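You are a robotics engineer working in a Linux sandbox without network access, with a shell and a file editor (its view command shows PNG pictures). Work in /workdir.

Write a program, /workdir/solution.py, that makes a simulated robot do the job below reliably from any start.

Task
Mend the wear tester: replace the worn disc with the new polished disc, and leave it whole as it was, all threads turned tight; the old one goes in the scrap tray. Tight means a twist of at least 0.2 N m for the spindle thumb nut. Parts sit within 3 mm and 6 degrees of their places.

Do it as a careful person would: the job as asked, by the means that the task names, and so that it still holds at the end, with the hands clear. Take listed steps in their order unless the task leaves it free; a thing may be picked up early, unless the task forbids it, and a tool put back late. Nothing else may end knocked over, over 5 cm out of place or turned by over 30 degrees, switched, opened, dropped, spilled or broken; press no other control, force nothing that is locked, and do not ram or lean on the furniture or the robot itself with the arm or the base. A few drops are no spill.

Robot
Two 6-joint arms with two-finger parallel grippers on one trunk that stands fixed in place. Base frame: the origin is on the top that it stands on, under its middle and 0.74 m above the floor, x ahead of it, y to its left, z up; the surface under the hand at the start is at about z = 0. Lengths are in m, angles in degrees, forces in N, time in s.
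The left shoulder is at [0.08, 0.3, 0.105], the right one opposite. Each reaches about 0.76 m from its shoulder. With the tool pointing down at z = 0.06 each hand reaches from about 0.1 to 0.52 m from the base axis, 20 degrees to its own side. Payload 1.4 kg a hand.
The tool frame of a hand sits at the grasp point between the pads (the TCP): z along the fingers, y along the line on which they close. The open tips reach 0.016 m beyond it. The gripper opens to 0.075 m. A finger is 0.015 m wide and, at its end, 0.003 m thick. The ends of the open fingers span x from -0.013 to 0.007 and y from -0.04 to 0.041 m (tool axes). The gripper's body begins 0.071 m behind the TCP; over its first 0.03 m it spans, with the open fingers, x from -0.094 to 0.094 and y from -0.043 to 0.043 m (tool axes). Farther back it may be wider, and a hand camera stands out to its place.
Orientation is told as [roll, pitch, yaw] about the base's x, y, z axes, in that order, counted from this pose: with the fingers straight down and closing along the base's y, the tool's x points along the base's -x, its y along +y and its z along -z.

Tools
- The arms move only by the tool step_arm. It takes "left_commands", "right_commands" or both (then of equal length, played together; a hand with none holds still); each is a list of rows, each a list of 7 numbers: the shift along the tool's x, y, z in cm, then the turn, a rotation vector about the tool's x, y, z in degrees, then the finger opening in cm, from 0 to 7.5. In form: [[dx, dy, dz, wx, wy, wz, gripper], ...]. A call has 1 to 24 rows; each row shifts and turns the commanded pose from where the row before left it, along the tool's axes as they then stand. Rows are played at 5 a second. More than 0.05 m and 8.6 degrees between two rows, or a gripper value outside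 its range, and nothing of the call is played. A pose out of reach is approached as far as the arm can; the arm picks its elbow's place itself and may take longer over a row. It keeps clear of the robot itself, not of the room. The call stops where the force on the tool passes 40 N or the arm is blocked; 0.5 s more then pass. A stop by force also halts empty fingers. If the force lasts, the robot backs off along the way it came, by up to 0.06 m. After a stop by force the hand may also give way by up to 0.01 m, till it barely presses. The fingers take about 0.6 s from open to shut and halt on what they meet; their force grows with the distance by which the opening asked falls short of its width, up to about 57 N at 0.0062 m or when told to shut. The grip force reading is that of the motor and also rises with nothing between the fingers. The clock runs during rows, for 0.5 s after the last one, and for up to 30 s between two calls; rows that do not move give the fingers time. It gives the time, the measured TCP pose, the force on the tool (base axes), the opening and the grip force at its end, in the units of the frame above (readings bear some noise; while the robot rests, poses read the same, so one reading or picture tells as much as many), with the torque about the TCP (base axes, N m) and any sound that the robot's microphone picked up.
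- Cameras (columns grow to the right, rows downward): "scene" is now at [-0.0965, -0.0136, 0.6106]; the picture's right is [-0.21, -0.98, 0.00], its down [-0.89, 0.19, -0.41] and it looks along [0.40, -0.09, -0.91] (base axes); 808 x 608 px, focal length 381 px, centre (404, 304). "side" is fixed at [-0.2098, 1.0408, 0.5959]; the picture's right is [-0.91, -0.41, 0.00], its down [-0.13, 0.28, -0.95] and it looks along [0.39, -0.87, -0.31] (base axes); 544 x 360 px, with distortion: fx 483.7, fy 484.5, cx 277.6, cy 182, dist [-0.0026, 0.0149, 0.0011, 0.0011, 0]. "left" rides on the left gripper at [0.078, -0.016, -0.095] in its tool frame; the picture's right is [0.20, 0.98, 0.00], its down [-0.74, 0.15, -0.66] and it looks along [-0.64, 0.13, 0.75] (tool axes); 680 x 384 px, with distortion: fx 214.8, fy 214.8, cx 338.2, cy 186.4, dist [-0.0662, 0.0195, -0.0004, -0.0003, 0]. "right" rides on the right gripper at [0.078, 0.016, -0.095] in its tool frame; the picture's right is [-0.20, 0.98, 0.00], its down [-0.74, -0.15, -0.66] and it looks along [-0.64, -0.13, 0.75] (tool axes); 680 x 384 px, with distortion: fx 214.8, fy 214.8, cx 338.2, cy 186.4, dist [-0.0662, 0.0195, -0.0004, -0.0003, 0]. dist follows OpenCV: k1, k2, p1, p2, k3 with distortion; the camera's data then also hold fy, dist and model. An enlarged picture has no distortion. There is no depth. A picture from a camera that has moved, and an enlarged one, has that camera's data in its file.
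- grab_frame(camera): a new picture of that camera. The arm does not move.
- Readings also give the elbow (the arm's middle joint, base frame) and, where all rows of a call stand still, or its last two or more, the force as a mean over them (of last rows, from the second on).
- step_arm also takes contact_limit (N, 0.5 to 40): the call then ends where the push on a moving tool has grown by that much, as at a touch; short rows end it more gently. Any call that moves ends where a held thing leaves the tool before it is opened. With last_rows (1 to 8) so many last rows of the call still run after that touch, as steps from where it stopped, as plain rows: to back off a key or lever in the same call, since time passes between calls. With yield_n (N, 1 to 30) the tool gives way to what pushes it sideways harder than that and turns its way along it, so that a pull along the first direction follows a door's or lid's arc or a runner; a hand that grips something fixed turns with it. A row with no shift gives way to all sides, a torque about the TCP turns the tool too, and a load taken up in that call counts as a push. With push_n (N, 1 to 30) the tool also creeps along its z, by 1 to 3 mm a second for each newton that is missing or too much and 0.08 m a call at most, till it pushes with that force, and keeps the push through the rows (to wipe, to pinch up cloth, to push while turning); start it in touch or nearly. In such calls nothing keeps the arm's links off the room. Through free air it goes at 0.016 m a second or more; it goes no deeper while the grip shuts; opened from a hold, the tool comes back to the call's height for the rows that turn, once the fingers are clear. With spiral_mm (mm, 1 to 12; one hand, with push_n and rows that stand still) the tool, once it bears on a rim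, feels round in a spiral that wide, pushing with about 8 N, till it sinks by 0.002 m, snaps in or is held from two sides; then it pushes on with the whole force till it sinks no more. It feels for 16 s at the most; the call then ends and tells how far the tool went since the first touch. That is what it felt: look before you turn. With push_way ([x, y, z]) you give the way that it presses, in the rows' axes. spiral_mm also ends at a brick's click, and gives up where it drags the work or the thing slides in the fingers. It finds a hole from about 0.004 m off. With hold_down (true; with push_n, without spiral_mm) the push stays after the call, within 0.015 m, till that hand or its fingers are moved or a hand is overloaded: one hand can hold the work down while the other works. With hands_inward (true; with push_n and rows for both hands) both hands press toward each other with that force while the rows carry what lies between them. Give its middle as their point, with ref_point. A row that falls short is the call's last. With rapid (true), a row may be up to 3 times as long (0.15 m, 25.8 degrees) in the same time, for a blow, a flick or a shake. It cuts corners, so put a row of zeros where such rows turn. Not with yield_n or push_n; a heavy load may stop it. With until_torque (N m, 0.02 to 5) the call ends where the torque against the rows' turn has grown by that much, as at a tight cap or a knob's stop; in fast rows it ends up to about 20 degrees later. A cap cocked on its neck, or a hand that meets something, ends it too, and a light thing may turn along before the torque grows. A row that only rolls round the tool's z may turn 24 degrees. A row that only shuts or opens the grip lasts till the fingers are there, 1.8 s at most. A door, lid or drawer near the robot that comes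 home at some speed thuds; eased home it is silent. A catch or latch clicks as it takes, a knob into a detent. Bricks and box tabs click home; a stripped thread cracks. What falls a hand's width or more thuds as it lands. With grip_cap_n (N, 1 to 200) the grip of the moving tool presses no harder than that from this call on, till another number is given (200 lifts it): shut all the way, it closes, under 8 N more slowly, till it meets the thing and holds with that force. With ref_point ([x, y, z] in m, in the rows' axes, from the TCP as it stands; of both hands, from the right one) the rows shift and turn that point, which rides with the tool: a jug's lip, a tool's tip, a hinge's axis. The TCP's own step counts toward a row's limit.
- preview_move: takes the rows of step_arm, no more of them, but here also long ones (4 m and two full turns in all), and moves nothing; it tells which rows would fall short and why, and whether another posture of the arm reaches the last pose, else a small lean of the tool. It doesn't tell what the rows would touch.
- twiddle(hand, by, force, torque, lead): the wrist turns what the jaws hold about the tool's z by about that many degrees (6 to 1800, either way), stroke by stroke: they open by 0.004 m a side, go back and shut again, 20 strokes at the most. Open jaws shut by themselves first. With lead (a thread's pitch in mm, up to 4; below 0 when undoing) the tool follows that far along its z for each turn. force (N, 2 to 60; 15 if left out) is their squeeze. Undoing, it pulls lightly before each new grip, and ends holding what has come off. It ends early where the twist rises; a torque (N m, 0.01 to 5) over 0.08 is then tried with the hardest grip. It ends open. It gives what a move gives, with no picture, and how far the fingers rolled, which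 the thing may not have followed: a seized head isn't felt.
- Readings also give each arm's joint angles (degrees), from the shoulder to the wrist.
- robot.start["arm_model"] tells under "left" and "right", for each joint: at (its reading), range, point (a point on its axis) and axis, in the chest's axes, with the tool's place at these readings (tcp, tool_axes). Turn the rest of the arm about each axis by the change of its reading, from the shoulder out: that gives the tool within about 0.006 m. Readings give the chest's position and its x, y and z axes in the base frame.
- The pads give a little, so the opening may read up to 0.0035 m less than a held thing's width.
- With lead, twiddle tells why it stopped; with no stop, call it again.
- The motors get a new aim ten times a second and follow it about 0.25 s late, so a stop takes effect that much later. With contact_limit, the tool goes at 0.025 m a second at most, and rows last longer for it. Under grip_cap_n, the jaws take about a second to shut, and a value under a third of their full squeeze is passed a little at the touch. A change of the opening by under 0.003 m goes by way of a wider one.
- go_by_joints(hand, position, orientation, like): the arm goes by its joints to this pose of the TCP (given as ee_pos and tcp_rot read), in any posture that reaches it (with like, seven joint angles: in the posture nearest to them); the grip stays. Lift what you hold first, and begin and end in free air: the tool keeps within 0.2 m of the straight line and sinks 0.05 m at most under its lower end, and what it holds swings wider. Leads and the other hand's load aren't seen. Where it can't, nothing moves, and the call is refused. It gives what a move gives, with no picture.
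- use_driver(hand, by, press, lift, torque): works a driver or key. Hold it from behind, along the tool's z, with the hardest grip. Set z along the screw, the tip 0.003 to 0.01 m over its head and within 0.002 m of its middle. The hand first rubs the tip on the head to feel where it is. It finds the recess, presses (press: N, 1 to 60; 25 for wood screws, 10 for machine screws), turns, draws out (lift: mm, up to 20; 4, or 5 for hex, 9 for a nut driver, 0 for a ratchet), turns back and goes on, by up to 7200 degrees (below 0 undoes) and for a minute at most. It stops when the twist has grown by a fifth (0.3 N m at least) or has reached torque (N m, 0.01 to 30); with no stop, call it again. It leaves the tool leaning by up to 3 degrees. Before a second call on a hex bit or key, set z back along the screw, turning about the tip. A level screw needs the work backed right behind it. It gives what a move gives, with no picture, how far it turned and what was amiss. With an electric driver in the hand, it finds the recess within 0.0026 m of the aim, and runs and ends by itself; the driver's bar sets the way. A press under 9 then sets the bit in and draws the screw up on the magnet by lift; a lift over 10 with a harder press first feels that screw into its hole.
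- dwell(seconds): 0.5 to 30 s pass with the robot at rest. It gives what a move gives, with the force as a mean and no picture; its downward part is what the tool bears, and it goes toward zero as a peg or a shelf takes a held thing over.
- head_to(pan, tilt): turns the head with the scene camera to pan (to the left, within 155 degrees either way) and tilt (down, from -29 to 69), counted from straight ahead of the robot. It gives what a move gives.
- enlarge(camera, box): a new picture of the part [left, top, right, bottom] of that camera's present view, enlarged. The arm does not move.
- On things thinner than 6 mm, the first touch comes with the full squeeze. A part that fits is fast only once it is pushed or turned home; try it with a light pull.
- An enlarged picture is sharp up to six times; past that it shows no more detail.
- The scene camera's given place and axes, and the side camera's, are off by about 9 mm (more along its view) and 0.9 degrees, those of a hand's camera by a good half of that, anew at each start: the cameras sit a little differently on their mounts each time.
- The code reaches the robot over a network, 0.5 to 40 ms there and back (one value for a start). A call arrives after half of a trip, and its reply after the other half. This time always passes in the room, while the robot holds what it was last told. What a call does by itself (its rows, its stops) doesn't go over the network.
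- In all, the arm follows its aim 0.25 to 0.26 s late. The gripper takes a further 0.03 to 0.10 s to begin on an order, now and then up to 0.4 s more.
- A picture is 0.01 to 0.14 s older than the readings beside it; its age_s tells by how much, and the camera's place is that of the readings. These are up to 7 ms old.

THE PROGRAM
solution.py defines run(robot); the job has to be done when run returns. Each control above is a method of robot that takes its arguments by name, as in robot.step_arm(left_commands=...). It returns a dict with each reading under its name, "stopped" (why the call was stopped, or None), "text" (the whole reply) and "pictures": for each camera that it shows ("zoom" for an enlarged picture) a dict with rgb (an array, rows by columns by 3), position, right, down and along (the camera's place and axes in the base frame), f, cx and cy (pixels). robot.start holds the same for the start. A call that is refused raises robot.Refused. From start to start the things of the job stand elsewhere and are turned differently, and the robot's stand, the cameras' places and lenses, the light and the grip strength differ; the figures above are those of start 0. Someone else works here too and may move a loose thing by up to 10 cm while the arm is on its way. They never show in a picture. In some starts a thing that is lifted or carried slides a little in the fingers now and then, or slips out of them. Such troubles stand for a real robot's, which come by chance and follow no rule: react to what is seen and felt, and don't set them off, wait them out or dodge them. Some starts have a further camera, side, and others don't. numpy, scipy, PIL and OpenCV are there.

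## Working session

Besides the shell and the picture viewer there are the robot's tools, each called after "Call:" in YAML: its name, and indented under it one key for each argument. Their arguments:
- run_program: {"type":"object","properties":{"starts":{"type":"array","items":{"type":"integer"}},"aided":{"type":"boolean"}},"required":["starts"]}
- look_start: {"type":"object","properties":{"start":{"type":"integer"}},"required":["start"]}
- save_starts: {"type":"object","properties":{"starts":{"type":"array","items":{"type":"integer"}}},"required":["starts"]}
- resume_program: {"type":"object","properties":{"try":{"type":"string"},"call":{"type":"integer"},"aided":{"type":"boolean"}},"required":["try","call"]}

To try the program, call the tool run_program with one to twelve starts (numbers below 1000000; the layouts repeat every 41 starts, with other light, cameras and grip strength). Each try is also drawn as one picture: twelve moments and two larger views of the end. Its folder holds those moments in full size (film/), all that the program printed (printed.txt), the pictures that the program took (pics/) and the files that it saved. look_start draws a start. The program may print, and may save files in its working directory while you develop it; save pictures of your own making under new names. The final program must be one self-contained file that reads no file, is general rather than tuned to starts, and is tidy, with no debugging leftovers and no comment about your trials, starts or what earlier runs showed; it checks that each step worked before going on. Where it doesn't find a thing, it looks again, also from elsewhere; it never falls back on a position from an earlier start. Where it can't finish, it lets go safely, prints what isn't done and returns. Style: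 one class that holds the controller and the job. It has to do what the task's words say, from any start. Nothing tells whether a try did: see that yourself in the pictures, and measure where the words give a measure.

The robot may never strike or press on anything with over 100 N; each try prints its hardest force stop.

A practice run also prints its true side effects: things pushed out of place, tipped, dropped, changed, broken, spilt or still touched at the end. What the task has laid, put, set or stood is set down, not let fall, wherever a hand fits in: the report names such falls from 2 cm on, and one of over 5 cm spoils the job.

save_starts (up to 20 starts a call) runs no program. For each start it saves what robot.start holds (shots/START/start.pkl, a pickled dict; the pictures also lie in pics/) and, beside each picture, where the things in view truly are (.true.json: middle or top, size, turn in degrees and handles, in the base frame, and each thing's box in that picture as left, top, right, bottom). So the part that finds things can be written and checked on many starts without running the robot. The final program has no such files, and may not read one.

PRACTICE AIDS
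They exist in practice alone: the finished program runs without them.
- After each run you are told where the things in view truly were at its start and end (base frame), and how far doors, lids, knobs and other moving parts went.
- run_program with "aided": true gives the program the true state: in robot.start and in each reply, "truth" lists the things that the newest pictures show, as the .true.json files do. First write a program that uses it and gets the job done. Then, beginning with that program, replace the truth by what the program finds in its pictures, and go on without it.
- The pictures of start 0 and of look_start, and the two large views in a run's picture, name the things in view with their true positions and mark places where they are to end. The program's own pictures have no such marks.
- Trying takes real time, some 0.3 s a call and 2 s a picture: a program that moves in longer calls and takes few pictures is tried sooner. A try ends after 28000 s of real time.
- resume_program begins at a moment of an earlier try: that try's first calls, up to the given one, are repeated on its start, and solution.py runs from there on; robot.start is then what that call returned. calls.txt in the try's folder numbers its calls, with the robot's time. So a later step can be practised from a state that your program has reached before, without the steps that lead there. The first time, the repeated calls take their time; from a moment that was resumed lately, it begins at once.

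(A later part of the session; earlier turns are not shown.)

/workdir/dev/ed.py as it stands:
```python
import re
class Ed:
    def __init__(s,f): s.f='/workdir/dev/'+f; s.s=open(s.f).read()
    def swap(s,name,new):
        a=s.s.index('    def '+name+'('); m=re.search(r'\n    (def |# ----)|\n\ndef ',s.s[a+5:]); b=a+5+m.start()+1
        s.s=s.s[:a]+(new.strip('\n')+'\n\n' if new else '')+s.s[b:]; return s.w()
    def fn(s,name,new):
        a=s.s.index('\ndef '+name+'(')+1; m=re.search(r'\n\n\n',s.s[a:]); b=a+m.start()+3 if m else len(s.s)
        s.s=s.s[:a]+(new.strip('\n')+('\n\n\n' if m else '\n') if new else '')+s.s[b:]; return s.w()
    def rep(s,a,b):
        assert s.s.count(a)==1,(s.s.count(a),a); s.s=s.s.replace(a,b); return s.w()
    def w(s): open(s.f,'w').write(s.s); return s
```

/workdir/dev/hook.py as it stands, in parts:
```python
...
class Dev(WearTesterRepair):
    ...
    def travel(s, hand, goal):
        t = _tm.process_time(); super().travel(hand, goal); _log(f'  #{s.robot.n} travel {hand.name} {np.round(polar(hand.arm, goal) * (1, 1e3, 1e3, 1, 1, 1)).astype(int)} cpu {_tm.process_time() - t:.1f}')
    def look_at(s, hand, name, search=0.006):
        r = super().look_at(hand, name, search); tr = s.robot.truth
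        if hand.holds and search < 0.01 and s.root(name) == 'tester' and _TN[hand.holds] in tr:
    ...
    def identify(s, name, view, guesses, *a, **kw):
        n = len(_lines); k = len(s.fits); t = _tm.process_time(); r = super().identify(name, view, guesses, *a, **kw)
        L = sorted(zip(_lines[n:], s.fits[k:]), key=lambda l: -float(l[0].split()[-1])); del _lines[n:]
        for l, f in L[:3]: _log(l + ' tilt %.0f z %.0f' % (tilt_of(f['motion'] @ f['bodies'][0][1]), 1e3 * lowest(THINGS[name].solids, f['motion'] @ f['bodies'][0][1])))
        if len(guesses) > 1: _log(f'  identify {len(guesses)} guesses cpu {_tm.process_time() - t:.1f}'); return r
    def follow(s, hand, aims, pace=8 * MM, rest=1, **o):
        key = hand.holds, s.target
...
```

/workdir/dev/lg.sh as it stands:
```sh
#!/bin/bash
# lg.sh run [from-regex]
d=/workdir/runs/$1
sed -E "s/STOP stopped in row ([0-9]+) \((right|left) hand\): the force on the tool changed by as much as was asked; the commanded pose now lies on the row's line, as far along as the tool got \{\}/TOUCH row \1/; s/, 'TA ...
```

Call:
run_program:
  starts: [100,101,102,103,104,105,106,107,108,109,110,111]

```text
start 100: the program ran to its end; ended at 634 s after 424 calls; force stops 0; side effects: none; picture: runs/025_start100/film.png
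truly, at the start (base frame, m): wear tester base middle [0.295, -0.121, 0.055], turned -72.0 degrees; polished disc middle [0.431, -0.314, 0.02], turned -24.0 degrees; clamp washer middle [0.297, -0.11, 0.07], turned -72.0 degrees; pin bridge middle [0.299, -0.118, 0.105], turned -72.0 degrees; wear pin middle [0.304, -0.132, 0.117], turned -72.0 degrees; pin weight middle [0.304, -0.132, 0.148], turned -72.0 degrees; spindle thumb nut middle [0.297, -0.11, 0.081], turned -72.0 degrees; worn disc middle [0.297, -0.11, 0.062], turned -72.0 degrees; scrap tray floor top [0.206, 0.102, 0.004], turned -53.0 degrees; disc stand middle [0.431, -0.314, 0.012], turned -24.0 degrees; scrap tray middle [0.206, 0.102, 0.014], turned -53.0 degrees; leaflet middle [0.665, -0.147, 0.133], turned -50.0 degrees
truly, at the end (base frame, m): wear tester base middle [0.295, -0.121, 0.055], turned -72.0 degrees; polished disc middle [0.297, -0.111, 0.062], turned 69.0 degrees; clamp washer middle [0.297, -0.11, 0.07], turned -70.0 degrees; pin bridge middle [0.3, -0.118, 0.105], turned -72.0 degrees; wear pin middle [0.305, -0.132, 0.117], turned -71.0 degrees; pin weight middle [0.306, -0.132, 0.148], turned -73.0 degrees; spindle thumb nut middle [0.297, -0.11, 0.081], turned 90.0 degrees; worn disc middle [0.206, 0.102, 0.008], turned -134.0 degrees; scrap tray floor top [0.204, 0.102, 0.004], turned -53.0 degrees; scrap tray middle [0.204, 0.102, 0.014], turned -53.0 degrees; disc stand middle [0.429, -0.314, 0.012], turned -24.0 degrees
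Setback: the worn disc is not where it was
Setback: the new disc is not where it was
Setback: the washer is not where it was
Setback: the nut is not where it was
Setback: the bridge is not where it was
Setback: the weight is not where it was
calls 424 t 633.8 cpu 59

start 101: the program ran to its end; ended at 659 s after 432 calls; force stops 0; side effects: none; picture: runs/025_start101/film.png
truly, at the start (base frame, m): wear tester base middle [0.293, -0.119, 0.055], turned -49.0 degrees; polished disc middle [0.363, -0.377, 0.02], turned -76.0 degrees; pin bridge middle [0.295, -0.115, 0.105], turned -49.0 degrees; pin weight middle [0.305, -0.126, 0.148], turned -49.0 degrees; worn disc middle [0.29, -0.109, 0.062], turned -49.0 degrees; scrap tray floor top [0.471, 0.098, 0.004], turned -88.0 degrees; disc stand middle [0.363, -0.377, 0.012], turned -76.0 degrees; leaflet middle [0.562, -0.342, 0.133], turned -89.0 degrees; scrap tray middle [0.471, 0.098, 0.014], turned -88.0 degrees
truly, at the end (base frame, m): wear tester base middle [0.293, -0.119, 0.055], turned -49.0 degrees; polished disc middle [0.29, -0.109, 0.062], turned -80.0 degrees; clamp washer middle [0.289, -0.108, 0.07], turned -49.0 degrees; pin bridge middle [0.295, -0.114, 0.105], turned -49.0 degrees; wear pin middle [0.305, -0.125, 0.117], turned -49.0 degrees; pin weight middle [0.305, -0.124, 0.148], turned -14.0 degrees; worn disc middle [0.471, 0.097, 0.008], turned 4.0 degrees; scrap tray floor top [0.471, 0.098, 0.004], turned -88.0 degrees; disc stand middle [0.362, -0.376, 0.012], turned -76.0 degrees; scrap tray middle [0.471, 0.098, 0.014], turned -88.0 degrees; leaflet middle [0.562, -0.342, 0.133], turned -89.0 degrees
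Setback: the worn disc is not where it was
Setback: the new disc is not where it was
Setback: the washer is not where it was
Setback: the nut is not where it was
Setback: the bridge is not where it was
Setback: the weight is not where it was
calls 432 t 659.3 cpu 60

start 102: the program ran to its end; ended at 425 s after 243 calls; force stops 0; side effects: none; picture: runs/025_start102/film.png
truly, at the start (base frame, m): wear tester base middle [0.197, 0.0, 0.055], turned -68.0 degrees; polished disc middle [0.306, -0.283, 0.02], turned -96.0 degrees; clamp washer middle [0.198, 0.012, 0.07], turned -68.0 degrees; pin bridge middle [0.201, 0.004, 0.105], turned -68.0 degrees; wear pin middle [0.207, -0.01, 0.117], turned -68.0 degrees; pin weight middle [0.207, -0.01, 0.148], turned -68.0 degrees; spindle thumb nut middle [0.198, 0.012, 0.081], turned -68.0 degrees; worn disc middle [0.198, 0.012, 0.062], turned -68.0 degrees; scrap tray floor top [0.347, 0.264, 0.004], turned -72.0 degrees; scrap tray middle [0.347, 0.264, 0.014], turned -72.0 degrees; disc stand middle [0.306, -0.283, 0.012], turned -96.0 degrees; leaflet middle [0.562, -0.335, 0.133], turned -94.0 degrees
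truly, at the end (base frame, m): wear tester base middle [0.197, 0.0, 0.055], turned -68.0 degrees; polished disc middle [0.306, -0.283, 0.02], turned -96.0 degrees; clamp washer middle [0.198, 0.012, 0.07], turned -68.0 degrees; pin bridge middle [0.097, -0.585, 0.012], turned 125.0 degrees; wear pin middle [0.087, -0.572, 0.051], turned 137.0 degrees; pin weight middle [0.366, -0.173, 0.012], turned -105.0 degrees; spindle thumb nut middle [0.198, 0.012, 0.081], turned -68.0 degrees; worn disc middle [0.198, 0.012, 0.062], turned -68.0 degrees; scrap tray floor top [0.347, 0.264, 0.004], turned -72.0 degrees; scrap tray middle [0.347, 0.264, 0.014], turned -72.0 degrees; disc stand middle [0.306, -0.283, 0.012], turned -96.0 degrees; leaflet middle [0.562, -0.335, 0.133], turned -94.0 degrees; yellow exposure panel middle [0.236, -0.793, 0.068], turned -90.0 degrees; purple exposure panel middle [0.308, -0.793, 0.068], turned -90.0 degrees
Setback: the bridge slipped out of the fingers
Setback: the tester is not where it was
Setback: the tester is not where it was
Setback: the tester is not where it was
Setback: the tester is not where it was
Setback: the tester is not where it was
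Setback: the tester is not where it was
Setback: the tester is not where it was
Setback: the tester is not where it was
Not done: nut to table; washer to table; worn disc to tray; new disc to tester; washer to tester; nut to tester; bridge to tester; weight to pin
calls 243 t 424.6 cpu 116

start 103: the program ran to its end; ended at 663 s after 439 calls; force stops 0; side effects: none; picture: runs/025_start103/film.png
truly, at the start (base frame, m): wear tester base middle [0.302, -0.131, 0.055], turned -104.0 degrees; polished disc middle [0.358, -0.39, 0.02], turned -64.0 degrees; clamp washer middle [0.309, -0.123, 0.07], turned -104.0 degrees; pin bridge middle [0.307, -0.131, 0.105], turned -104.0 degrees; wear pin middle [0.304, -0.145, 0.117], turned -104.0 degrees; pin weight middle [0.304, -0.145, 0.148], turned -104.0 degrees; spindle thumb nut middle [0.309, -0.123, 0.081], turned -104.0 degrees; worn disc middle [0.309, -0.123, 0.062], turned -104.0 degrees; scrap tray floor top [0.349, 0.124, 0.004], turned -117.0 degrees; disc stand middle [0.358, -0.39, 0.012], turned -64.0 degrees; leaflet middle [0.568, -0.275, 0.133], turned -88.0 degrees; scrap tray middle [0.349, 0.124, 0.014], turned -117.0 degrees
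truly, at the end (base frame, m): wear tester base middle [0.302, -0.131, 0.055], turned -104.0 degrees; polished disc middle [0.309, -0.123, 0.062], turned 8.0 degrees; clamp washer middle [0.31, -0.123, 0.07], turned -94.0 degrees; pin bridge middle [0.308, -0.13, 0.105], turned -104.0 degrees; wear pin middle [0.305, -0.145, 0.117], turned -102.0 degrees; pin weight middle [0.305, -0.146, 0.148], turned -68.0 degrees; spindle thumb nut middle [0.309, -0.123, 0.081], turned 73.0 degrees; worn disc middle [0.35, 0.123, 0.008], turned -67.0 degrees; scrap tray floor top [0.349, 0.124, 0.004], turned -117.0 degrees; scrap tray middle [0.349, 0.124, 0.014], turned -117.0 degrees; disc stand middle [0.357, -0.389, 0.012], turned -64.0 degrees; leaflet middle [0.568, -0.275, 0.133], turned -88.0 degrees
Setback: the worn disc is not where it was
Setback: the new disc is not where it was
Setback: the washer is not where it was
Setback: the nut is not where it was
Setback: the bridge is not where it was
Setback: the weight is not where it was
Setback: the weight is not where it was
calls 439 t 662.7 cpu 61

start 104: the program ran to its end; ended at 641 s after 421 calls; force stops 0; side effects: none; picture: runs/025_start104/film.png
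truly, at the start (base frame, m): wear tester base middle [0.179, -0.111, 0.055], turned -79.0 degrees; polished disc middle [0.293, -0.404, 0.02], turned -114.0 degrees; clamp washer middle [0.182, -0.101, 0.07], turned -79.0 degrees; pin bridge middle [0.183, -0.109, 0.105], turned -79.0 degrees; wear pin middle [0.186, -0.123, 0.117], turned -79.0 degrees; pin weight middle [0.186, -0.123, 0.148], turned -79.0 degrees; spindle thumb nut middle [0.182, -0.101, 0.081], turned -79.0 degrees; worn disc middle [0.182, -0.101, 0.062], turned -79.0 degrees; scrap tray floor top [0.468, 0.07, 0.004], turned -89.0 degrees; leaflet middle [0.533, -0.348, 0.133], turned -84.0 degrees; disc stand middle [0.293, -0.404, 0.012], turned -114.0 degrees; scrap tray middle [0.468, 0.07, 0.014], turned -89.0 degrees
truly, at the end (base frame, m): wear tester base middle [0.179, -0.111, 0.055], turned -79.0 degrees; polished disc middle [0.182, -0.101, 0.062], turned -4.0 degrees; clamp washer middle [0.182, -0.101, 0.07], turned -78.0 degrees; pin bridge middle [0.184, -0.108, 0.105], turned -79.0 degrees; wear pin middle [0.186, -0.123, 0.117], turned -79.0 degrees; pin weight middle [0.186, -0.124, 0.148], turned -89.0 degrees; spindle thumb nut middle [0.182, -0.101, 0.081], turned 80.0 degrees; worn disc middle [0.469, 0.072, 0.008], turned -59.0 degrees; scrap tray floor top [0.468, 0.07, 0.004], turned -89.0 degrees; disc stand middle [0.291, -0.404, 0.012], turned -114.0 degrees; scrap tray middle [0.468, 0.07, 0.014], turned -89.0 degrees; leaflet middle [0.533, -0.348, 0.133], turned -84.0 degrees
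Setback: the worn disc is not where it was
Setback: the new disc is not where it was
Setback: the washer is not where it was
Setback: the nut is not where it was
Setback: the bridge is not where it was
Setback: the weight is not where it was
calls 421 t 641.5 cpu 58

start 105: the program ran to its end; ended at 1279 s after 711 calls; force stops 0; side effects: none; picture: runs/025_start105/film.png
truly, at the start (base frame, m): wear tester base middle [0.357, -0.085, 0.055], turned -80.0 degrees; polished disc middle [0.211, -0.221, 0.02], turned -96.0 degrees; clamp washer middle [0.36, -0.074, 0.07], turned -80.0 degrees; pin bridge middle [0.362, -0.082, 0.105], turned -80.0 degrees; wear pin middle [0.364, -0.097, 0.117], turned -80.0 degrees; pin weight middle [0.364, -0.097, 0.148], turned -80.0 degrees; spindle thumb nut middle [0.36, -0.074, 0.081], turned -80.0 degrees; worn disc middle [0.36, -0.074, 0.062], turned -80.0 degrees; scrap tray floor top [0.321, 0.173, 0.004], turned -103.0 degrees; scrap tray middle [0.321, 0.173, 0.014], turned -103.0 degrees; leaflet middle [0.508, -0.436, 0.133], turned -89.0 degrees; disc stand middle [0.211, -0.221, 0.012], turned -96.0 degrees
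truly, at the end (base frame, m): wear tester base middle [0.357, -0.085, 0.055], turned -80.0 degrees; polished disc middle [0.36, -0.074, 0.062], turned -100.0 degrees; clamp washer middle [0.361, -0.074, 0.07], turned -80.0 degrees; pin bridge middle [0.104, -0.572, 0.012], turned -81.0 degrees; wear pin middle [0.024, -0.604, 0.01], turned -77.0 degrees; pin weight middle [0.33, -0.293, 0.012], turned -108.0 degrees; spindle thumb nut middle [0.36, -0.074, 0.081], turned 74.0 degrees; worn disc middle [0.327, 0.174, 0.008], turned -103.0 degrees; scrap tray floor top [0.322, 0.173, 0.004], turned -103.0 degrees; scrap tray middle [0.322, 0.173, 0.014], turned -103.0 degrees; disc stand middle [0.209, -0.221, 0.012], turned -96.0 degrees; leaflet middle [0.508, -0.436, 0.133], turned -89.0 degrees
Setback: the worn disc is not where it was
Setback: the new disc is not where it was
Setback: the washer is not where it was
Setback: the nut is not where it was
Setback: the bridge is not where it was
Setback: the bridge cannot be taken in the right way
Setback: the bridge is not where it was
Setback: the bridge is nowhere to be seen
Setback: the bridge is nowhere to be seen
Setback: the right arm was stopped on its way
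Setback: the right arm was stopped on its way
Setback: the right arm was stopped on its way
Not done: bridge to tester; weight to pin
calls 711 t 1279.0 cpu 277

start 106: the program ran to its end; ended at 821 s after 501 calls; force stops 0; side effects: none; picture: runs/025_start106/film.png
truly, at the start (base frame, m): wear tester base middle [0.28, -0.113, 0.055], turned -81.0 degrees; polished disc middle [0.261, -0.308, 0.02], turned -97.0 degrees; clamp washer middle [0.283, -0.102, 0.07], turned -81.0 degrees; pin bridge middle [0.285, -0.11, 0.105], turned -81.0 degrees; wear pin middle [0.287, -0.125, 0.117], turned -81.0 degrees; pin weight middle [0.287, -0.125, 0.148], turned -81.0 degrees; spindle thumb nut middle [0.283, -0.102, 0.081], turned -81.0 degrees; worn disc middle [0.283, -0.102, 0.062], turned -81.0 degrees; scrap tray floor top [0.334, 0.152, 0.004], turned -78.0 degrees; leaflet middle [0.515, -0.268, 0.133], turned -101.0 degrees; disc stand middle [0.261, -0.308, 0.012], turned -97.0 degrees; scrap tray middle [0.334, 0.152, 0.014], turned -78.0 degrees
truly, at the end (base frame, m): wear tester base middle [0.28, -0.113, 0.055], turned -81.0 degrees; polished disc middle [0.283, -0.102, 0.062], turned 30.0 degrees; clamp washer middle [0.283, -0.102, 0.07], turned -90.0 degrees; pin bridge middle [0.285, -0.11, 0.105], turned -81.0 degrees; wear pin middle [0.288, -0.124, 0.117], turned -80.0 degrees; pin weight middle [0.288, -0.123, 0.148], turned -81.0 degrees; spindle thumb nut middle [0.283, -0.102, 0.081], turned 71.0 degrees; worn disc middle [0.335, 0.151, 0.008], turned -58.0 degrees; scrap tray floor top [0.334, 0.152, 0.004], turned -78.0 degrees; scrap tray middle [0.334, 0.152, 0.014], turned -78.0 degrees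; disc stand middle [0.261, -0.308, 0.012], turned -97.0 degrees; leaflet middle [0.515, -0.268, 0.133], turned -101.0 degrees
Setback: the worn disc is not where it was
Setback: the new disc is not where it was
Setback: the washer is not where it was
Setback: the nut did not catch the thread
Setback: the nut did not catch the thread
Setback: the nut did not catch the thread
Setback: the nut is not where it was
Setback: the bridge is not where it was
Setback: the weight is not where it was
calls 501 t 821.1 cpu 91

start 107: the program ran to its end; ended at 778 s after 489 calls; force stops 0; side effects: none; picture: runs/025_start107/film.png
truly, at the start (base frame, m): wear tester base middle [0.266, -0.05, 0.055], turned -88.0 degrees; polished disc middle [0.374, -0.245, 0.02], turned -79.0 degrees; clamp washer middle [0.27, -0.04, 0.07], turned -88.0 degrees; pin bridge middle [0.271, -0.048, 0.105], turned -88.0 degrees; wear pin middle [0.271, -0.063, 0.117], turned -88.0 degrees; pin weight middle [0.271, -0.063, 0.148], turned -88.0 degrees; spindle thumb nut middle [0.27, -0.04, 0.081], turned -88.0 degrees; worn disc middle [0.27, -0.04, 0.062], turned -88.0 degrees; scrap tray floor top [0.467, 0.218, 0.004], turned -68.0 degrees; disc stand middle [0.374, -0.245, 0.012], turned -79.0 degrees; scrap tray middle [0.467, 0.218, 0.014], turned -68.0 degrees; leaflet middle [0.556, -0.316, 0.133], turned -90.0 degrees
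truly, at the end (base frame, m): wear tester base middle [0.266, -0.05, 0.055], turned -88.0 degrees; polished disc middle [0.271, -0.04, 0.062], turned -28.0 degrees; clamp washer middle [0.271, -0.04, 0.07], turned -99.0 degrees; pin bridge middle [0.271, -0.048, 0.105], turned -88.0 degrees; wear pin middle [0.271, -0.064, 0.117], turned -88.0 degrees; pin weight middle [0.276, -0.357, 0.024], turned 173.0 degrees; spindle thumb nut middle [0.27, -0.04, 0.081], turned 73.0 degrees; worn disc middle [0.469, 0.216, 0.008], turned -58.0 degrees; scrap tray floor top [0.465, 0.213, 0.004], turned -67.0 degrees; scrap tray middle [0.465, 0.213, 0.014], turned -67.0 degrees; disc stand middle [0.372, -0.246, 0.012], turned -79.0 degrees; leaflet middle [0.556, -0.316, 0.133], turned -90.0 degrees
Setback: the worn disc is not where it was
Setback: the new disc is not where it was
Setback: the washer is not where it was
Setback: the nut is not where it was
Setback: the bridge is not where it was
Setback: the weight slipped out of the fingers
Setback: the weight is not where it was
Setback: the right arm was stopped on its way
Setback: the right arm was stopped on its way
Setback: the right arm was stopped on its way
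Setback: the right arm was stopped on its way
Setback: the right arm was stopped on its way
Setback: the right arm was stopped on its way
Not done: weight to pin
Setback: the right arm was stopped on its way
Setback: the right arm was stopped on its way
Setback: the right arm was stopped on its way
Setback: the right arm was stopped on its way
Setback: the right arm was stopped on its way
Setback: the right arm was stopped on its way
Setback: the right arm was stopped on its way
Setback: the right arm was stopped on its way
The hands could not be taken clear.
calls 489 t 778.0 cpu 135

start 108: the program ran to its end; ended at 649 s after 424 calls; force stops 0; side effects: none; picture: runs/025_start108/film.png
truly, at the start (base frame, m): wear tester base middle [0.309, -0.056, 0.055], turned -113.0 degrees; polished disc middle [0.274, -0.263, 0.02], turned -90.0 degrees; clamp washer middle [0.317, -0.049, 0.07], turned -113.0 degrees; pin bridge middle [0.314, -0.056, 0.105], turned -113.0 degrees; wear pin middle [0.308, -0.07, 0.117], turned -113.0 degrees; pin weight middle [0.308, -0.07, 0.148], turned -113.0 degrees; spindle thumb nut middle [0.317, -0.048, 0.081], turned -113.0 degrees; worn disc middle [0.317, -0.049, 0.062], turned -113.0 degrees; scrap tray floor top [0.285, 0.232, 0.004], turned -67.0 degrees; scrap tray middle [0.285, 0.232, 0.014], turned -67.0 degrees; disc stand middle [0.274, -0.263, 0.012], turned -90.0 degrees; leaflet middle [0.554, -0.152, 0.133], turned -86.0 degrees
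truly, at the end (base frame, m): wear tester base middle [0.309, -0.056, 0.055], turned -113.0 degrees; polished disc middle [0.317, -0.048, 0.062], turned -53.0 degrees; clamp washer middle [0.317, -0.048, 0.07], turned 177.0 degrees; pin bridge middle [0.314, -0.055, 0.105], turned -113.0 degrees; wear pin middle [0.308, -0.069, 0.117], turned -113.0 degrees; pin weight middle [0.308, -0.068, 0.148], turned -112.0 degrees; spindle thumb nut middle [0.317, -0.048, 0.081], turned 45.0 degrees; worn disc middle [0.283, 0.227, 0.008], turned -75.0 degrees; scrap tray floor top [0.283, 0.227, 0.004], turned -66.0 degrees; scrap tray middle [0.283, 0.227, 0.014], turned -66.0 degrees; disc stand middle [0.273, -0.263, 0.012], turned -90.0 degrees; leaflet middle [0.554, -0.152, 0.133], turned -86.0 degrees; yellow exposure panel middle [0.236, -0.793, 0.068], turned -90.0 degrees; purple exposure panel middle [0.308, -0.793, 0.068], turned -90.0 degrees
Setback: the worn disc is not where it was
Setback: the new disc is not where it was
Setback: the washer is not where it was
Setback: the nut is not where it was
Setback: the bridge is not where it was
Setback: the weight is not where it was
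calls 424 t 649.1 cpu 61

start 109: the program ran to its end; ended at 647 s after 431 calls; force stops 0; side effects: none; picture: runs/025_start109/film.png
truly, at the start (base frame, m): wear tester base middle [0.252, -0.116, 0.055], turned -73.0 degrees; polished disc middle [0.226, -0.369, 0.02], turned -62.0 degrees; clamp washer middle [0.254, -0.105, 0.07], turned -73.0 degrees; pin bridge middle [0.256, -0.112, 0.105], turned -73.0 degrees; wear pin middle [0.26, -0.127, 0.117], turned -73.0 degrees; pin weight middle [0.26, -0.127, 0.148], turned -73.0 degrees; spindle thumb nut middle [0.254, -0.105, 0.081], turned -73.0 degrees; worn disc middle [0.254, -0.105, 0.062], turned -73.0 degrees; scrap tray floor top [0.322, 0.122, 0.004], turned -62.0 degrees; scrap tray middle [0.322, 0.122, 0.014], turned -62.0 degrees; leaflet middle [0.546, -0.464, 0.133], turned -83.0 degrees; disc stand middle [0.226, -0.369, 0.012], turned -62.0 degrees
truly, at the end (base frame, m): wear tester base middle [0.252, -0.116, 0.055], turned -73.0 degrees; polished disc middle [0.253, -0.105, 0.062], turned 107.0 degrees; clamp washer middle [0.254, -0.104, 0.07], turned -73.0 degrees; pin bridge middle [0.257, -0.112, 0.105], turned -73.0 degrees; wear pin middle [0.261, -0.126, 0.117], turned -75.0 degrees; pin weight middle [0.263, -0.126, 0.148], turned -76.0 degrees; spindle thumb nut middle [0.254, -0.105, 0.081], turned 89.0 degrees; worn disc middle [0.33, 0.122, 0.008], turned -32.0 degrees; scrap tray floor top [0.323, 0.122, 0.004], turned -62.0 degrees; disc stand middle [0.224, -0.369, 0.012], turned -62.0 degrees; scrap tray middle [0.323, 0.122, 0.014], turned -62.0 degrees; leaflet middle [0.546, -0.464, 0.133], turned -83.0 degrees
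Setback: the worn disc is not where it was
Setback: the new disc is not where it was
Setback: the washer is not where it was
Setback: the nut is not where it was
Setback: the bridge is not where it was
Setback: the weight is not where it was
calls 431 t 646.8 cpu 66

start 110: the program ran to its end; ended at 3327 s after 894 calls; force stops 0; side effects: none; picture: runs/025_start110/film.png
truly, at the start (base frame, m): wear tester base middle [0.317, -0.201, 0.055], turned -45.0 degrees; polished disc middle [0.509, -0.276, 0.02], turned -44.0 degrees; clamp washer middle [0.314, -0.19, 0.07], turned -45.0 degrees; pin bridge middle [0.319, -0.196, 0.105], turned -45.0 degrees; wear pin middle [0.33, -0.207, 0.117], turned -45.0 degrees; pin weight middle [0.33, -0.207, 0.148], turned -45.0 degrees; spindle thumb nut middle [0.314, -0.19, 0.081], turned -45.0 degrees; worn disc middle [0.314, -0.19, 0.062], turned -45.0 degrees; scrap tray floor top [0.246, 0.102, 0.004], turned -10.0 degrees; disc stand middle [0.509, -0.276, 0.012], turned -44.0 degrees; leaflet middle [0.629, -0.148, 0.133], turned -47.0 degrees; scrap tray middle [0.246, 0.102, 0.014], turned -10.0 degrees
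truly, at the end (base frame, m): wear tester base middle [0.317, -0.201, 0.055], turned -45.0 degrees; polished disc middle [0.314, -0.19, 0.062], turned -5.0 degrees; clamp washer middle [0.314, -0.19, 0.07], turned -48.0 degrees; pin bridge middle [0.319, -0.196, 0.105], turned -45.0 degrees; wear pin middle [0.329, -0.206, 0.117], turned -45.0 degrees; pin weight middle [0.335, -0.397, 0.012], turned -81.0 degrees; spindle thumb nut middle [0.314, -0.19, 0.081], turned -168.0 degrees; worn disc middle [0.247, 0.101, 0.008], turned -60.0 degrees; scrap tray floor top [0.246, 0.101, 0.004], turned -10.0 degrees; scrap tray middle [0.246, 0.101, 0.014], turned -10.0 degrees; disc stand middle [0.507, -0.277, 0.012], turned -44.0 degrees; leaflet middle [0.629, -0.148, 0.133], turned -47.0 degrees
Setback: the worn disc is not where it was
Setback: the stand is not where it was
Setback: the new disc is not where it was
Setback: the washer is not where it was
Setback: the nut did not catch the thread
Setback: the nut is not where it was
Setback: the bridge is not where it was
Setback: the pin is nowhere to be seen
Setback: the pin is nowhere to be seen
Setback: the pin is nowhere to be seen
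Setback: the pin is nowhere to be seen
Setback: the pin is nowhere to be seen
Setback: the pin is nowhere to be seen
Setback: the pin is nowhere to be seen
Not done: bridge to tester; weight to pin
calls 894 t 3326.5 cpu 2387

start 111: the program ran to its end; ended at 363 s after 232 calls; force stops 0; side effects: none; picture: runs/025_start111/film.png
truly, at the start (base frame, m): wear tester base middle [0.343, -0.175, 0.055], turned 0.0 degrees; polished disc middle [0.551, -0.296, 0.02], turned -82.0 degrees; clamp washer middle [0.333, -0.17, 0.07], turned 0.0 degrees; pin bridge middle [0.341, -0.17, 0.105], turned 0.0 degrees; wear pin middle [0.356, -0.17, 0.117], turned 0.0 degrees; pin weight middle [0.356, -0.17, 0.148], turned 0.0 degrees; spindle thumb nut middle [0.333, -0.17, 0.081], turned 0.0 degrees; worn disc middle [0.333, -0.17, 0.062], turned 0.0 degrees; scrap tray floor top [0.239, 0.105, 0.004], turned -12.0 degrees; disc stand middle [0.551, -0.296, 0.012], turned -82.0 degrees; scrap tray middle [0.239, 0.105, 0.014], turned -12.0 degrees; leaflet middle [0.77, -0.198, 0.133], turned -54.0 degrees
truly, at the end (base frame, m): wear tester base middle [0.34, -0.168, 0.055], turned 5.0 degrees; polished disc middle [0.551, -0.296, 0.02], turned -82.0 degrees; clamp washer middle [0.426, -0.304, 0.004], turned -29.0 degrees; pin bridge middle [0.338, -0.027, 0.012], turned 15.0 degrees; wear pin middle [0.35, -0.023, 0.051], turned 13.0 degrees; pin weight middle [0.335, -0.328, 0.012], turned -25.0 degrees; spindle thumb nut middle [0.411, -0.398, 0.008], turned 41.0 degrees; worn disc middle [0.329, -0.163, 0.062], turned 5.0 degrees; scrap tray floor top [0.239, 0.105, 0.004], turned -12.0 degrees; scrap tray middle [0.239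, 0.105, 0.014], turned -12.0 degrees; disc stand middle [0.551, -0.296, 0.012], turned -82.0 degrees
Setback: the right wrist was stopped
Setback: the right arm was stopped on its way
Setback: the tester is not where it was
Setback: the tester is not where it was
Setback: the tester is not where it was
Setback: the tester is not where it was
Setback: the tester is not where it was
Setback: the tester is not where it was
Setback: the tester is not where it was
Setback: the tester is not where it was
Not done: worn disc to tray; new disc to tester; washer to tester; nut to tester; bridge to tester; weight to pin
calls 232 t 362.7 cpu 59
```

```bash
cd /workdir/dev; W=200 ./lg.sh 025_start100 'worn disc -> tray' | grep -A7 -B4 '^!! #' | grep -v 'fingers\|back off' | head -90
```

```text
  #190 touch high 0.4 off[-0.9 -1.0 0.6|-0.0 -0.2 -0.1]
  #193 fit58 look_at ['worn disc'] d[-1.7 1.6 -0.1|0.1 -0.0 0.1] share 0.71 n 324 ev 98
  #194 fit59 identify ['worn disc'] d[0.9 0.4 0.1|-1.0 -0.5 -0.0] share 0.94 n 231 ev 61 tilt 1 z 4
!! #194 the worn disc is not where it was
== worn disc -> tray #196 t=296.4
  #197 travel left [ -1 336 116   1   0   1] cpu 0.0
  #199 travel right [ 38 317 158  -2   0   0] cpu 0.0
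  #200 fit60 look_at ['tester'] d[0.5 -0.6 0.5|-0.2 0.2 0.2] share 0.93 n 593 ev 269
  #201 fit61 identify ['worn disc'] d[0.8 0.4 -0.6|-0.3 0.8 -0.0] share 0.30 n 72 ev -19 tilt 1 z 57
--
  #224 touch high 0.1 off[0.8 -0.5 0.2|0.5 -0.6 0.2]
  #227 fit72 look_at ['new disc'] d[0.2 -0.2 -0.2|-0.2 -0.0 -0.1] share 0.91 n 552 ev 245
  #228 fit73 identify ['new disc'] d[-0.0 -0.6 0.6|-0.5 -0.0 0.0] share 0.71 n 174 ev 56 tilt 0 z 59
!! #228 the new disc is not where it was
== new disc -> tester #230 t=352.2
  #231 travel right [ 38 317 158  -2   0   0] cpu 0.0
  #232 fit74 look_at ['tester'] d[0.5 1.9 0.6|0.3 -0.2 -0.2] share 0.90 n 576 ev 231
  #233 fit75 identify ['new disc'] d[-0.4 -0.7 1.6|-0.4 0.8 0.0] share 0.69 n 168 ev 50 tilt 1 z 60
  #233 fit76 identify ['new disc'] d[-1.0 1.0 -0.7|0.0 -0.1 0.0] share 0.33 n 82 ev -25 tilt 0 z 84
--
  #253 touch high 0.1 off[-0.6 0.4 0.5|0.2 -0.2 0.1]
  #256 fit83 look_at ['new disc'] d[0.6 -0.2 0.3|-0.1 0.0 0.0] share 0.88 n 641 ev 254
  #257 fit84 identify ['washer'] d[-0.7 -0.4 1.4|0.2 -0.6 -0.0] share 0.82 n 113 ev 32 tilt 1 z 68
!! #257 the washer is not where it was
== washer -> tester #259 t=393.7
  #260 travel right [ 38 317 158  -2   0   0] cpu 0.0
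  #261 fit85 look_at ['new disc'] d[1.1 0.6 -0.0|-0.0 0.2 -0.1] share 0.89 n 632 ev 244
  #262 fit86 identify ['washer'] d[-0.8 -0.3 1.4|0.2 -0.5 0.0] share 0.83 n 114 ev 29 tilt 1 z 68
  #262 fit87 identify ['washer'] d[-0.2 -0.9 -0.8|-0.0 0.0 -0.0] share 0.26 n 37 ev -13 tilt 0 z 83
--
  #356 twist 0.64
  #359 fit108 look_at ['new disc'] d[-2.0 -2.1 0.8|-0.2 -0.1 -0.2] share 0.82 n 609 ev 258
  #360 fit109 identify ['nut'] d[-0.1 -0.5 0.5|0.0 0.0 0.0] share 0.56 n 80 ev 10 tilt 0 z 75
!! #360 the nut is not where it was
== nut -> tester #362 t=545.3
  #363 travel right [ 38 317 163  -3   0   0] cpu 0.0
  #364 fit110 look_at ['new disc'] d[-0.8 1.2 -0.3|-0.2 0.4 0.0] share 0.84 n 679 ev 271
  #365 fit112 identify ['nut'] d[-2.9 -1.3 -3.2|0.1 -0.0 0.0] share 0.51 n 70 ev 9 tilt 0 z 80
  #365 fit111 identify ['nut'] d[-0.5 -0.2 0.1|0.0 -0.1 0.0] share 0.55 n 76 ev 4 tilt 0 z 74
--
  #383 touch high 0.1 off[0.4 0.1 0.3|0.5 -0.4 0.0]
  #386 fit119 look_at ['new disc'] d[-0.9 -0.5 -0.5|-0.3 0.5 0.4] share 0.81 n 411 ev 177
  #387 fit120 identify ['bridge'] d[0.0 -0.1 -0.3|0.2 -0.4 0.1] share 0.81 n 108 ev 46 tilt 0 z 93
!! #387 the bridge is not where it was
== bridge -> tester #389 t=584.7
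  #390 travel right [ 36 314 235 -18   0   0] cpu 0.0
  #391 fit121 look_at ['new disc'] d[-1.7 2.9 0.1|0.3 0.1 -0.5] share 0.60 n 393 ev 120
  #392 fit122 identify ['bridge'] d[0.5 -0.7 -0.6|-0.5 2.3 0.2] share 0.81 n 201 ev 83 tilt 2 z 92
  #392 fit123 identify ['bridge'] d[-1.1 -1.0 -1.2|0.4 -0.5 -0.0] share 0.18 n 48 ev -32 tilt 1 z 108
--
  #414 touch high 1.5 off[-0.3 -0.3 1.8|1.0 -0.9 -0.2]
  #417 fit161 look_at ['new disc'] d[-0.4 -0.7 -0.3|-0.8 0.3 0.2] share 0.75 n 483 ev 130
  #418 fit162 identify ['weight'] d[-1.4 -0.9 2.8|0.7 -1.5 -0.0] share 0.88 n 188 ev 71 tilt 0 z 137
!! #418 the weight is not where it was
== weight -> pin #420 t=628.4
  #421 travel right [ 33 313 248 -21   0   0] cpu 0.0
  #422 fit163 look_at ['new disc'] d[0.2 0.9 0.0|0.3 -0.0 0.1] share 0.71 n 435 ev 112
  #423 fit164 identify ['weight'] d[-1.3 -0.8 3.0|0.5 -1.3 -0.0] share 0.90 n 189 ev 83 tilt 0 z 137
  #423 fit165 identify ['weight'] d[-0.1 -0.1 -0.1|0.1 0.0 -0.0] share 0.04 n 8 ev -40 tilt 2 z 166
```

```bash
cd /workdir/dev; python3 - <<'E'
from ed import Ed
h=Ed('hook.py')
h.rep("cpu {_tm.process_time() - t:.1f}'); return r\n    def follow","cpu {_tm.process_time() - t:.1f}')\n        return r\n    def follow")
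E
W=230 ./lg.sh 025_start102 'bridge -> table' | grep -v 'fingers [0-9]' | head -75
```

```text
== bridge -> table #29 t=40.5
  plan merit 10.0 right [ 70 336 111  -7   7  42] w 28 down 0->0 cpu 0.0
  #30 travel right [ 70 336 209 -16   7  42] cpu 0.1
  #31 fit19 look_at ['worn disc'] d[2.2 10.6 1.2|0.9 -0.2 0.2] share 0.72 n 377 ev 156
  #32 descend z 133.5 calls 1 miss[1.8 -0.4 1.7|0.3 -0.4 -0.2] trim[-1.5 0.6 -3.1|-0.4 0.2 0.3] F[0.1, -0.7, 0.1]
  #33 fit20 look_at ['worn disc'] d[-0.6 0.6 1.1|-0.4 0.8 -0.6] share 0.77 n 370 ev 160
  #36 descend z 111.5 calls 3 miss[-1.3 -0.5 -3.8|-0.4 0.3 0.1] trim[0.3 1.6 2.5|0.7 0.2 -0.2] F[-0.2, 1.4, 0.3]
  #38 step_arm {} STOP stopped in row 15 (right hand): the held thing left the tool; the commanded pose is now the measured one {} F[0.9, -0.4, 0.5] M[-0.04, 0.02, 0.03] gap 0.0002
!! #38 the bridge slipped out of the fingers
!! back off #38
== bridge -> table #40 t=62.4
  #41 travel right [ 67 322 235 -21   0   0] cpu 0.0
  #42 fit21 look_at ['worn disc'] d[2.8 -8.9 -1.6|-0.0 -0.7 0.3] share 0.61 n 343 ev 87
  #43 fit22 identify ['bridge'] d[-0.0 0.7 -1.4|-1.1 2.5 0.0] share 0.79 n 153 ev 69 tilt 3 z 91
  #43 fit23 identify ['bridge'] d[-0.9 -1.0 -1.9|-0.9 -0.9 -0.3] share 0.23 n 48 ev -20 tilt 1 z 106
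  identify 2 guesses cpu 0.2
  #43 found bridge tester mid [ 0.184 -0.003  0.099] tilt 0 yaw -68 | truth None tilt None yaw None
  #44 travel right [ 65 312 200 -13   0   0] cpu 0.0
  #45 fit24 look_at ['worn disc'] d[-2.6 -0.9 0.8|-0.1 0.3 -0.2] share 0.79 n 594 ev 194
  #46 fit27 identify ['pin'] d[-0.3 0.2 0.2|-2.6 -2.9 12.3] share 0.81 n 125 ev 47 tilt 4 z 62
  #46 fit28 identify ['pin'] d[-0.2 0.0 0.0|0.5 -1.0 12.4] share 0.80 n 121 ev 44 tilt 1 z 64
  #46 fit29 identify ['pin'] d[-0.1 0.0 -0.1|1.8 -0.3 12.3] share 0.83 n 126 ev 35 tilt 2 z 66
  identify 30 guesses cpu 7.0
  #46 found pin bridge mid [ 0.19  -0.015  0.126] tilt 4 yaw -55 | truth None tilt None yaw None
  plan merit 9.9 right [ 70 336 111  -7   7  42] w 28 down 0->0 cpu 0.0
  #47 travel right [ 70 336 205 -15   7  42] cpu 0.0
  #48 fit55 look_at ['worn disc'] d[1.4 9.3 -0.2|0.9 -0.0 0.2] share 0.72 n 389 ev 143
  #49 descend z 133.5 calls 1 miss[1.4 -1.4 -0.1|-0.1 -0.3 -0.6] trim[-0.2 1.1 -0.8|0.1 0.2 0.8] F[0.3, 2.5, 1.0]
  #50 fit56 look_at ['worn disc'] d[-0.1 1.9 1.0|-0.8 0.5 -0.4] share 0.77 n 379 ev 166
  #52 descend z 111.5 calls 2 miss[-0.9 -0.4 0.5|0.1 0.0 -0.1] trim[-0.6 -0.7 -2.3|-0.1 0.3 -0.1] F[0.5, 0.9, 0.5]
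  #55 fit57 look_at_load ['bridge'] d[-1.0 -0.6 0.0|-0.0 0.0 0.1] share 0.86 n 168 ev 59
  parking [-83 280  17  -9   5  28] 0->0 cpu 1.5
  #59 travel right [-83 280  92  -9   5  28] cpu 2.9
  #60 descend z 64.1 calls 1 miss[0.5 1.3 -1.8|0.3 0.2 0.2] trim[1.1 -2.5 2.9|-0.7 0.1 -0.1] F[-1.0, -1.3, -0.9]
  #65 touch high 5.4 off[-0.3 -1.7 6.0|-0.4 -0.2 -0.3]
  #68 fit58 look_at ['pin'] d[0.7 1.3 -0.6|0.4 2.7 -0.0] share 0.84 n 169 ev 52
== nut -> table #68 t=119.4
  plan merit 10.1 right [ 68 329  94   0   0  34] w 27 down 0->0 cpu 0.0
  #71 travel right [ 68 329 130   0   0  34] cpu 2.6
  #72 fit59 look_at ['worn disc'] d[-0.9 -4.1 1.7|-0.7 -0.3 -0.0] share 0.90 n 540 ev 233
  #73 descend z 111.0 calls 1 miss[-1.1 1.3 -1.2|0.3 0.0 0.1] trim[-0.0 0.2 -0.9|-0.6 0.2 0.3] F[0.6, 1.0, 0.2]
  #76 fit60 look_at ['worn disc'] d[-5.6 -3.8 2.7|-1.2 1.5 -0.3] share 0.37 n 194 ev 27
  #78 fit61 look_at ['worn disc'] d[-0.5 -4.4 -4.5|-1.3 0.2 -0.8] share 0.28 n 212 ev -14
  #80 fit62 look_at ['worn disc'] d[-3.4 -7.6 2.3|-0.4 0.3 -0.0] share 0.79 n 576 ev 243
  #82 fit63 look_at ['worn disc'] d[1.9 8.3 0.3|1.9 -1.7 -2.5] share 0.47 n 251 ev 35
  #84 fit64 look_at ['worn disc'] d[-1.2 3.3 1.9|-0.3 -0.5 -0.7] share 0.20 n 135 ev -68
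  #87 fit65 look_at ['worn disc'] d[0.2 3.4 0.6|1.6 1.2 -0.5] share 0.37 n 198 ev 24
!! #87 the tester is not where it was
!! back off #87
== nut -> table #89 t=156.4
  #90 fit66 fit_at ['worn disc'] d[-8.1 -21.6 -3.5|0.0 0.0 -0.1] share 0.17 n 73 ev -37
  #90 fit67 fit_at ['worn disc'] d[4.8 -15.9 3.7|0.1 0.0 -0.4] share 0.15 n 32 ev -33
  #90 fit68 fit_at ['worn disc'] d[0.9 -29.4 -48.1|0.6 0.4 -0.2] share 0.60 n 423 ev 142
  #90 fit69 fit_at ['worn disc'] d[0.1 4.1 -0.3|0.1 -0.1 -0.1] share 0.87 n 672 ev 326
  #90 fit70 fit_at ['worn disc'] d[-23.4 -8.1 -16.7|0.4 0.7 -3.2] share 0.28 n 232 ev -63
  #90 fit71 fit_at ['worn disc'] d[18.5 1.3 -5.9|-0.3 -0.3 12.2] share 0.25 n 227 ev -58
  #90 fit72 fit_at ['worn disc'] d[-2.2 -17.5 4.6|0.1 0.2 0.6] share 0.25 n 181 ev -60
  #90 fit73 fit_at ['worn disc'] d[-1.5 3.7 -2.1|-0.3 -0.1 3.2] share 0.26 n 193 ev -71
  #91 fit74 fit_at ['worn disc'] d[-0.2 0.2 0.4|-0.1 0.3 0.1] share 0.86 n 663 ev 302
  #91 found tester table mid [0.181 0.005 0.022] tilt 0 yaw -68 | truth None tilt None yaw None
  plan merit 9.2 right [ 68 329  94   0   0  34] w 27 down 0->0 cpu 0.0
  #93 travel right [ 68 329 130   0   0  34] cpu 1.2
  #94 fit75 look_at ['worn disc'] d[4.0 7.2 -0.8|0.3 -0.4 -0.2] share 0.85 n 603 ev 238
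  #95 descend z 111.0 calls 1 miss[-0.1 -1.4 -6.3|-0.4 -0.1 -0.3] trim[-0.0 0.5 4.4|0.3 0.0 0.6] F[-0.4, -0.8, 0.5]
  #98 fit76 look_at ['worn disc'] d[-1.4 -3.1 0.9|-1.1 1.6 -0.1] share 0.38 n 198 ev 25
  #100 fit77 look_at ['worn disc'] d[-1.3 -3.7 -6.1|-1.1 -0.2 -1.0] share 0.28 n 213 ev -14
  #102 fit78 look_at ['worn disc'] d[-3.4 -6.8 0.8|-0.3 0.5 -0.0] share 0.78 n 576 ev 237
  #104 fit79 look_at ['worn disc'] d[2.0 8.8 0.4|1.8 -1.9 -2.4] share 0.45 n 246 ev 32
  #106 fit80 look_at ['worn disc'] d[-2.7 5.4 -4.5|1.5 0.3 0.6] share 0.21 n 141 ev -52
  #109 fit81 look_at ['worn disc'] d[-0.1 3.1 0.6|1.5 1.1 -0.4] share 0.38 n 203 ev 25
!! #109 the tester is not where it was
!! back off #109
== nut -> table #111 t=193.0
  #112 fit82 fit_at ['worn disc'] d[-7.6 -21.6 -2.5|0.0 0.0 -0.1] share 0.17 n 73 ev -37
  #112 fit83 fit_at ['worn disc'] d[3.3 -15.0 7.1|0.1 -0.1 -0.4] share 0.21 n 37 ev -25
```

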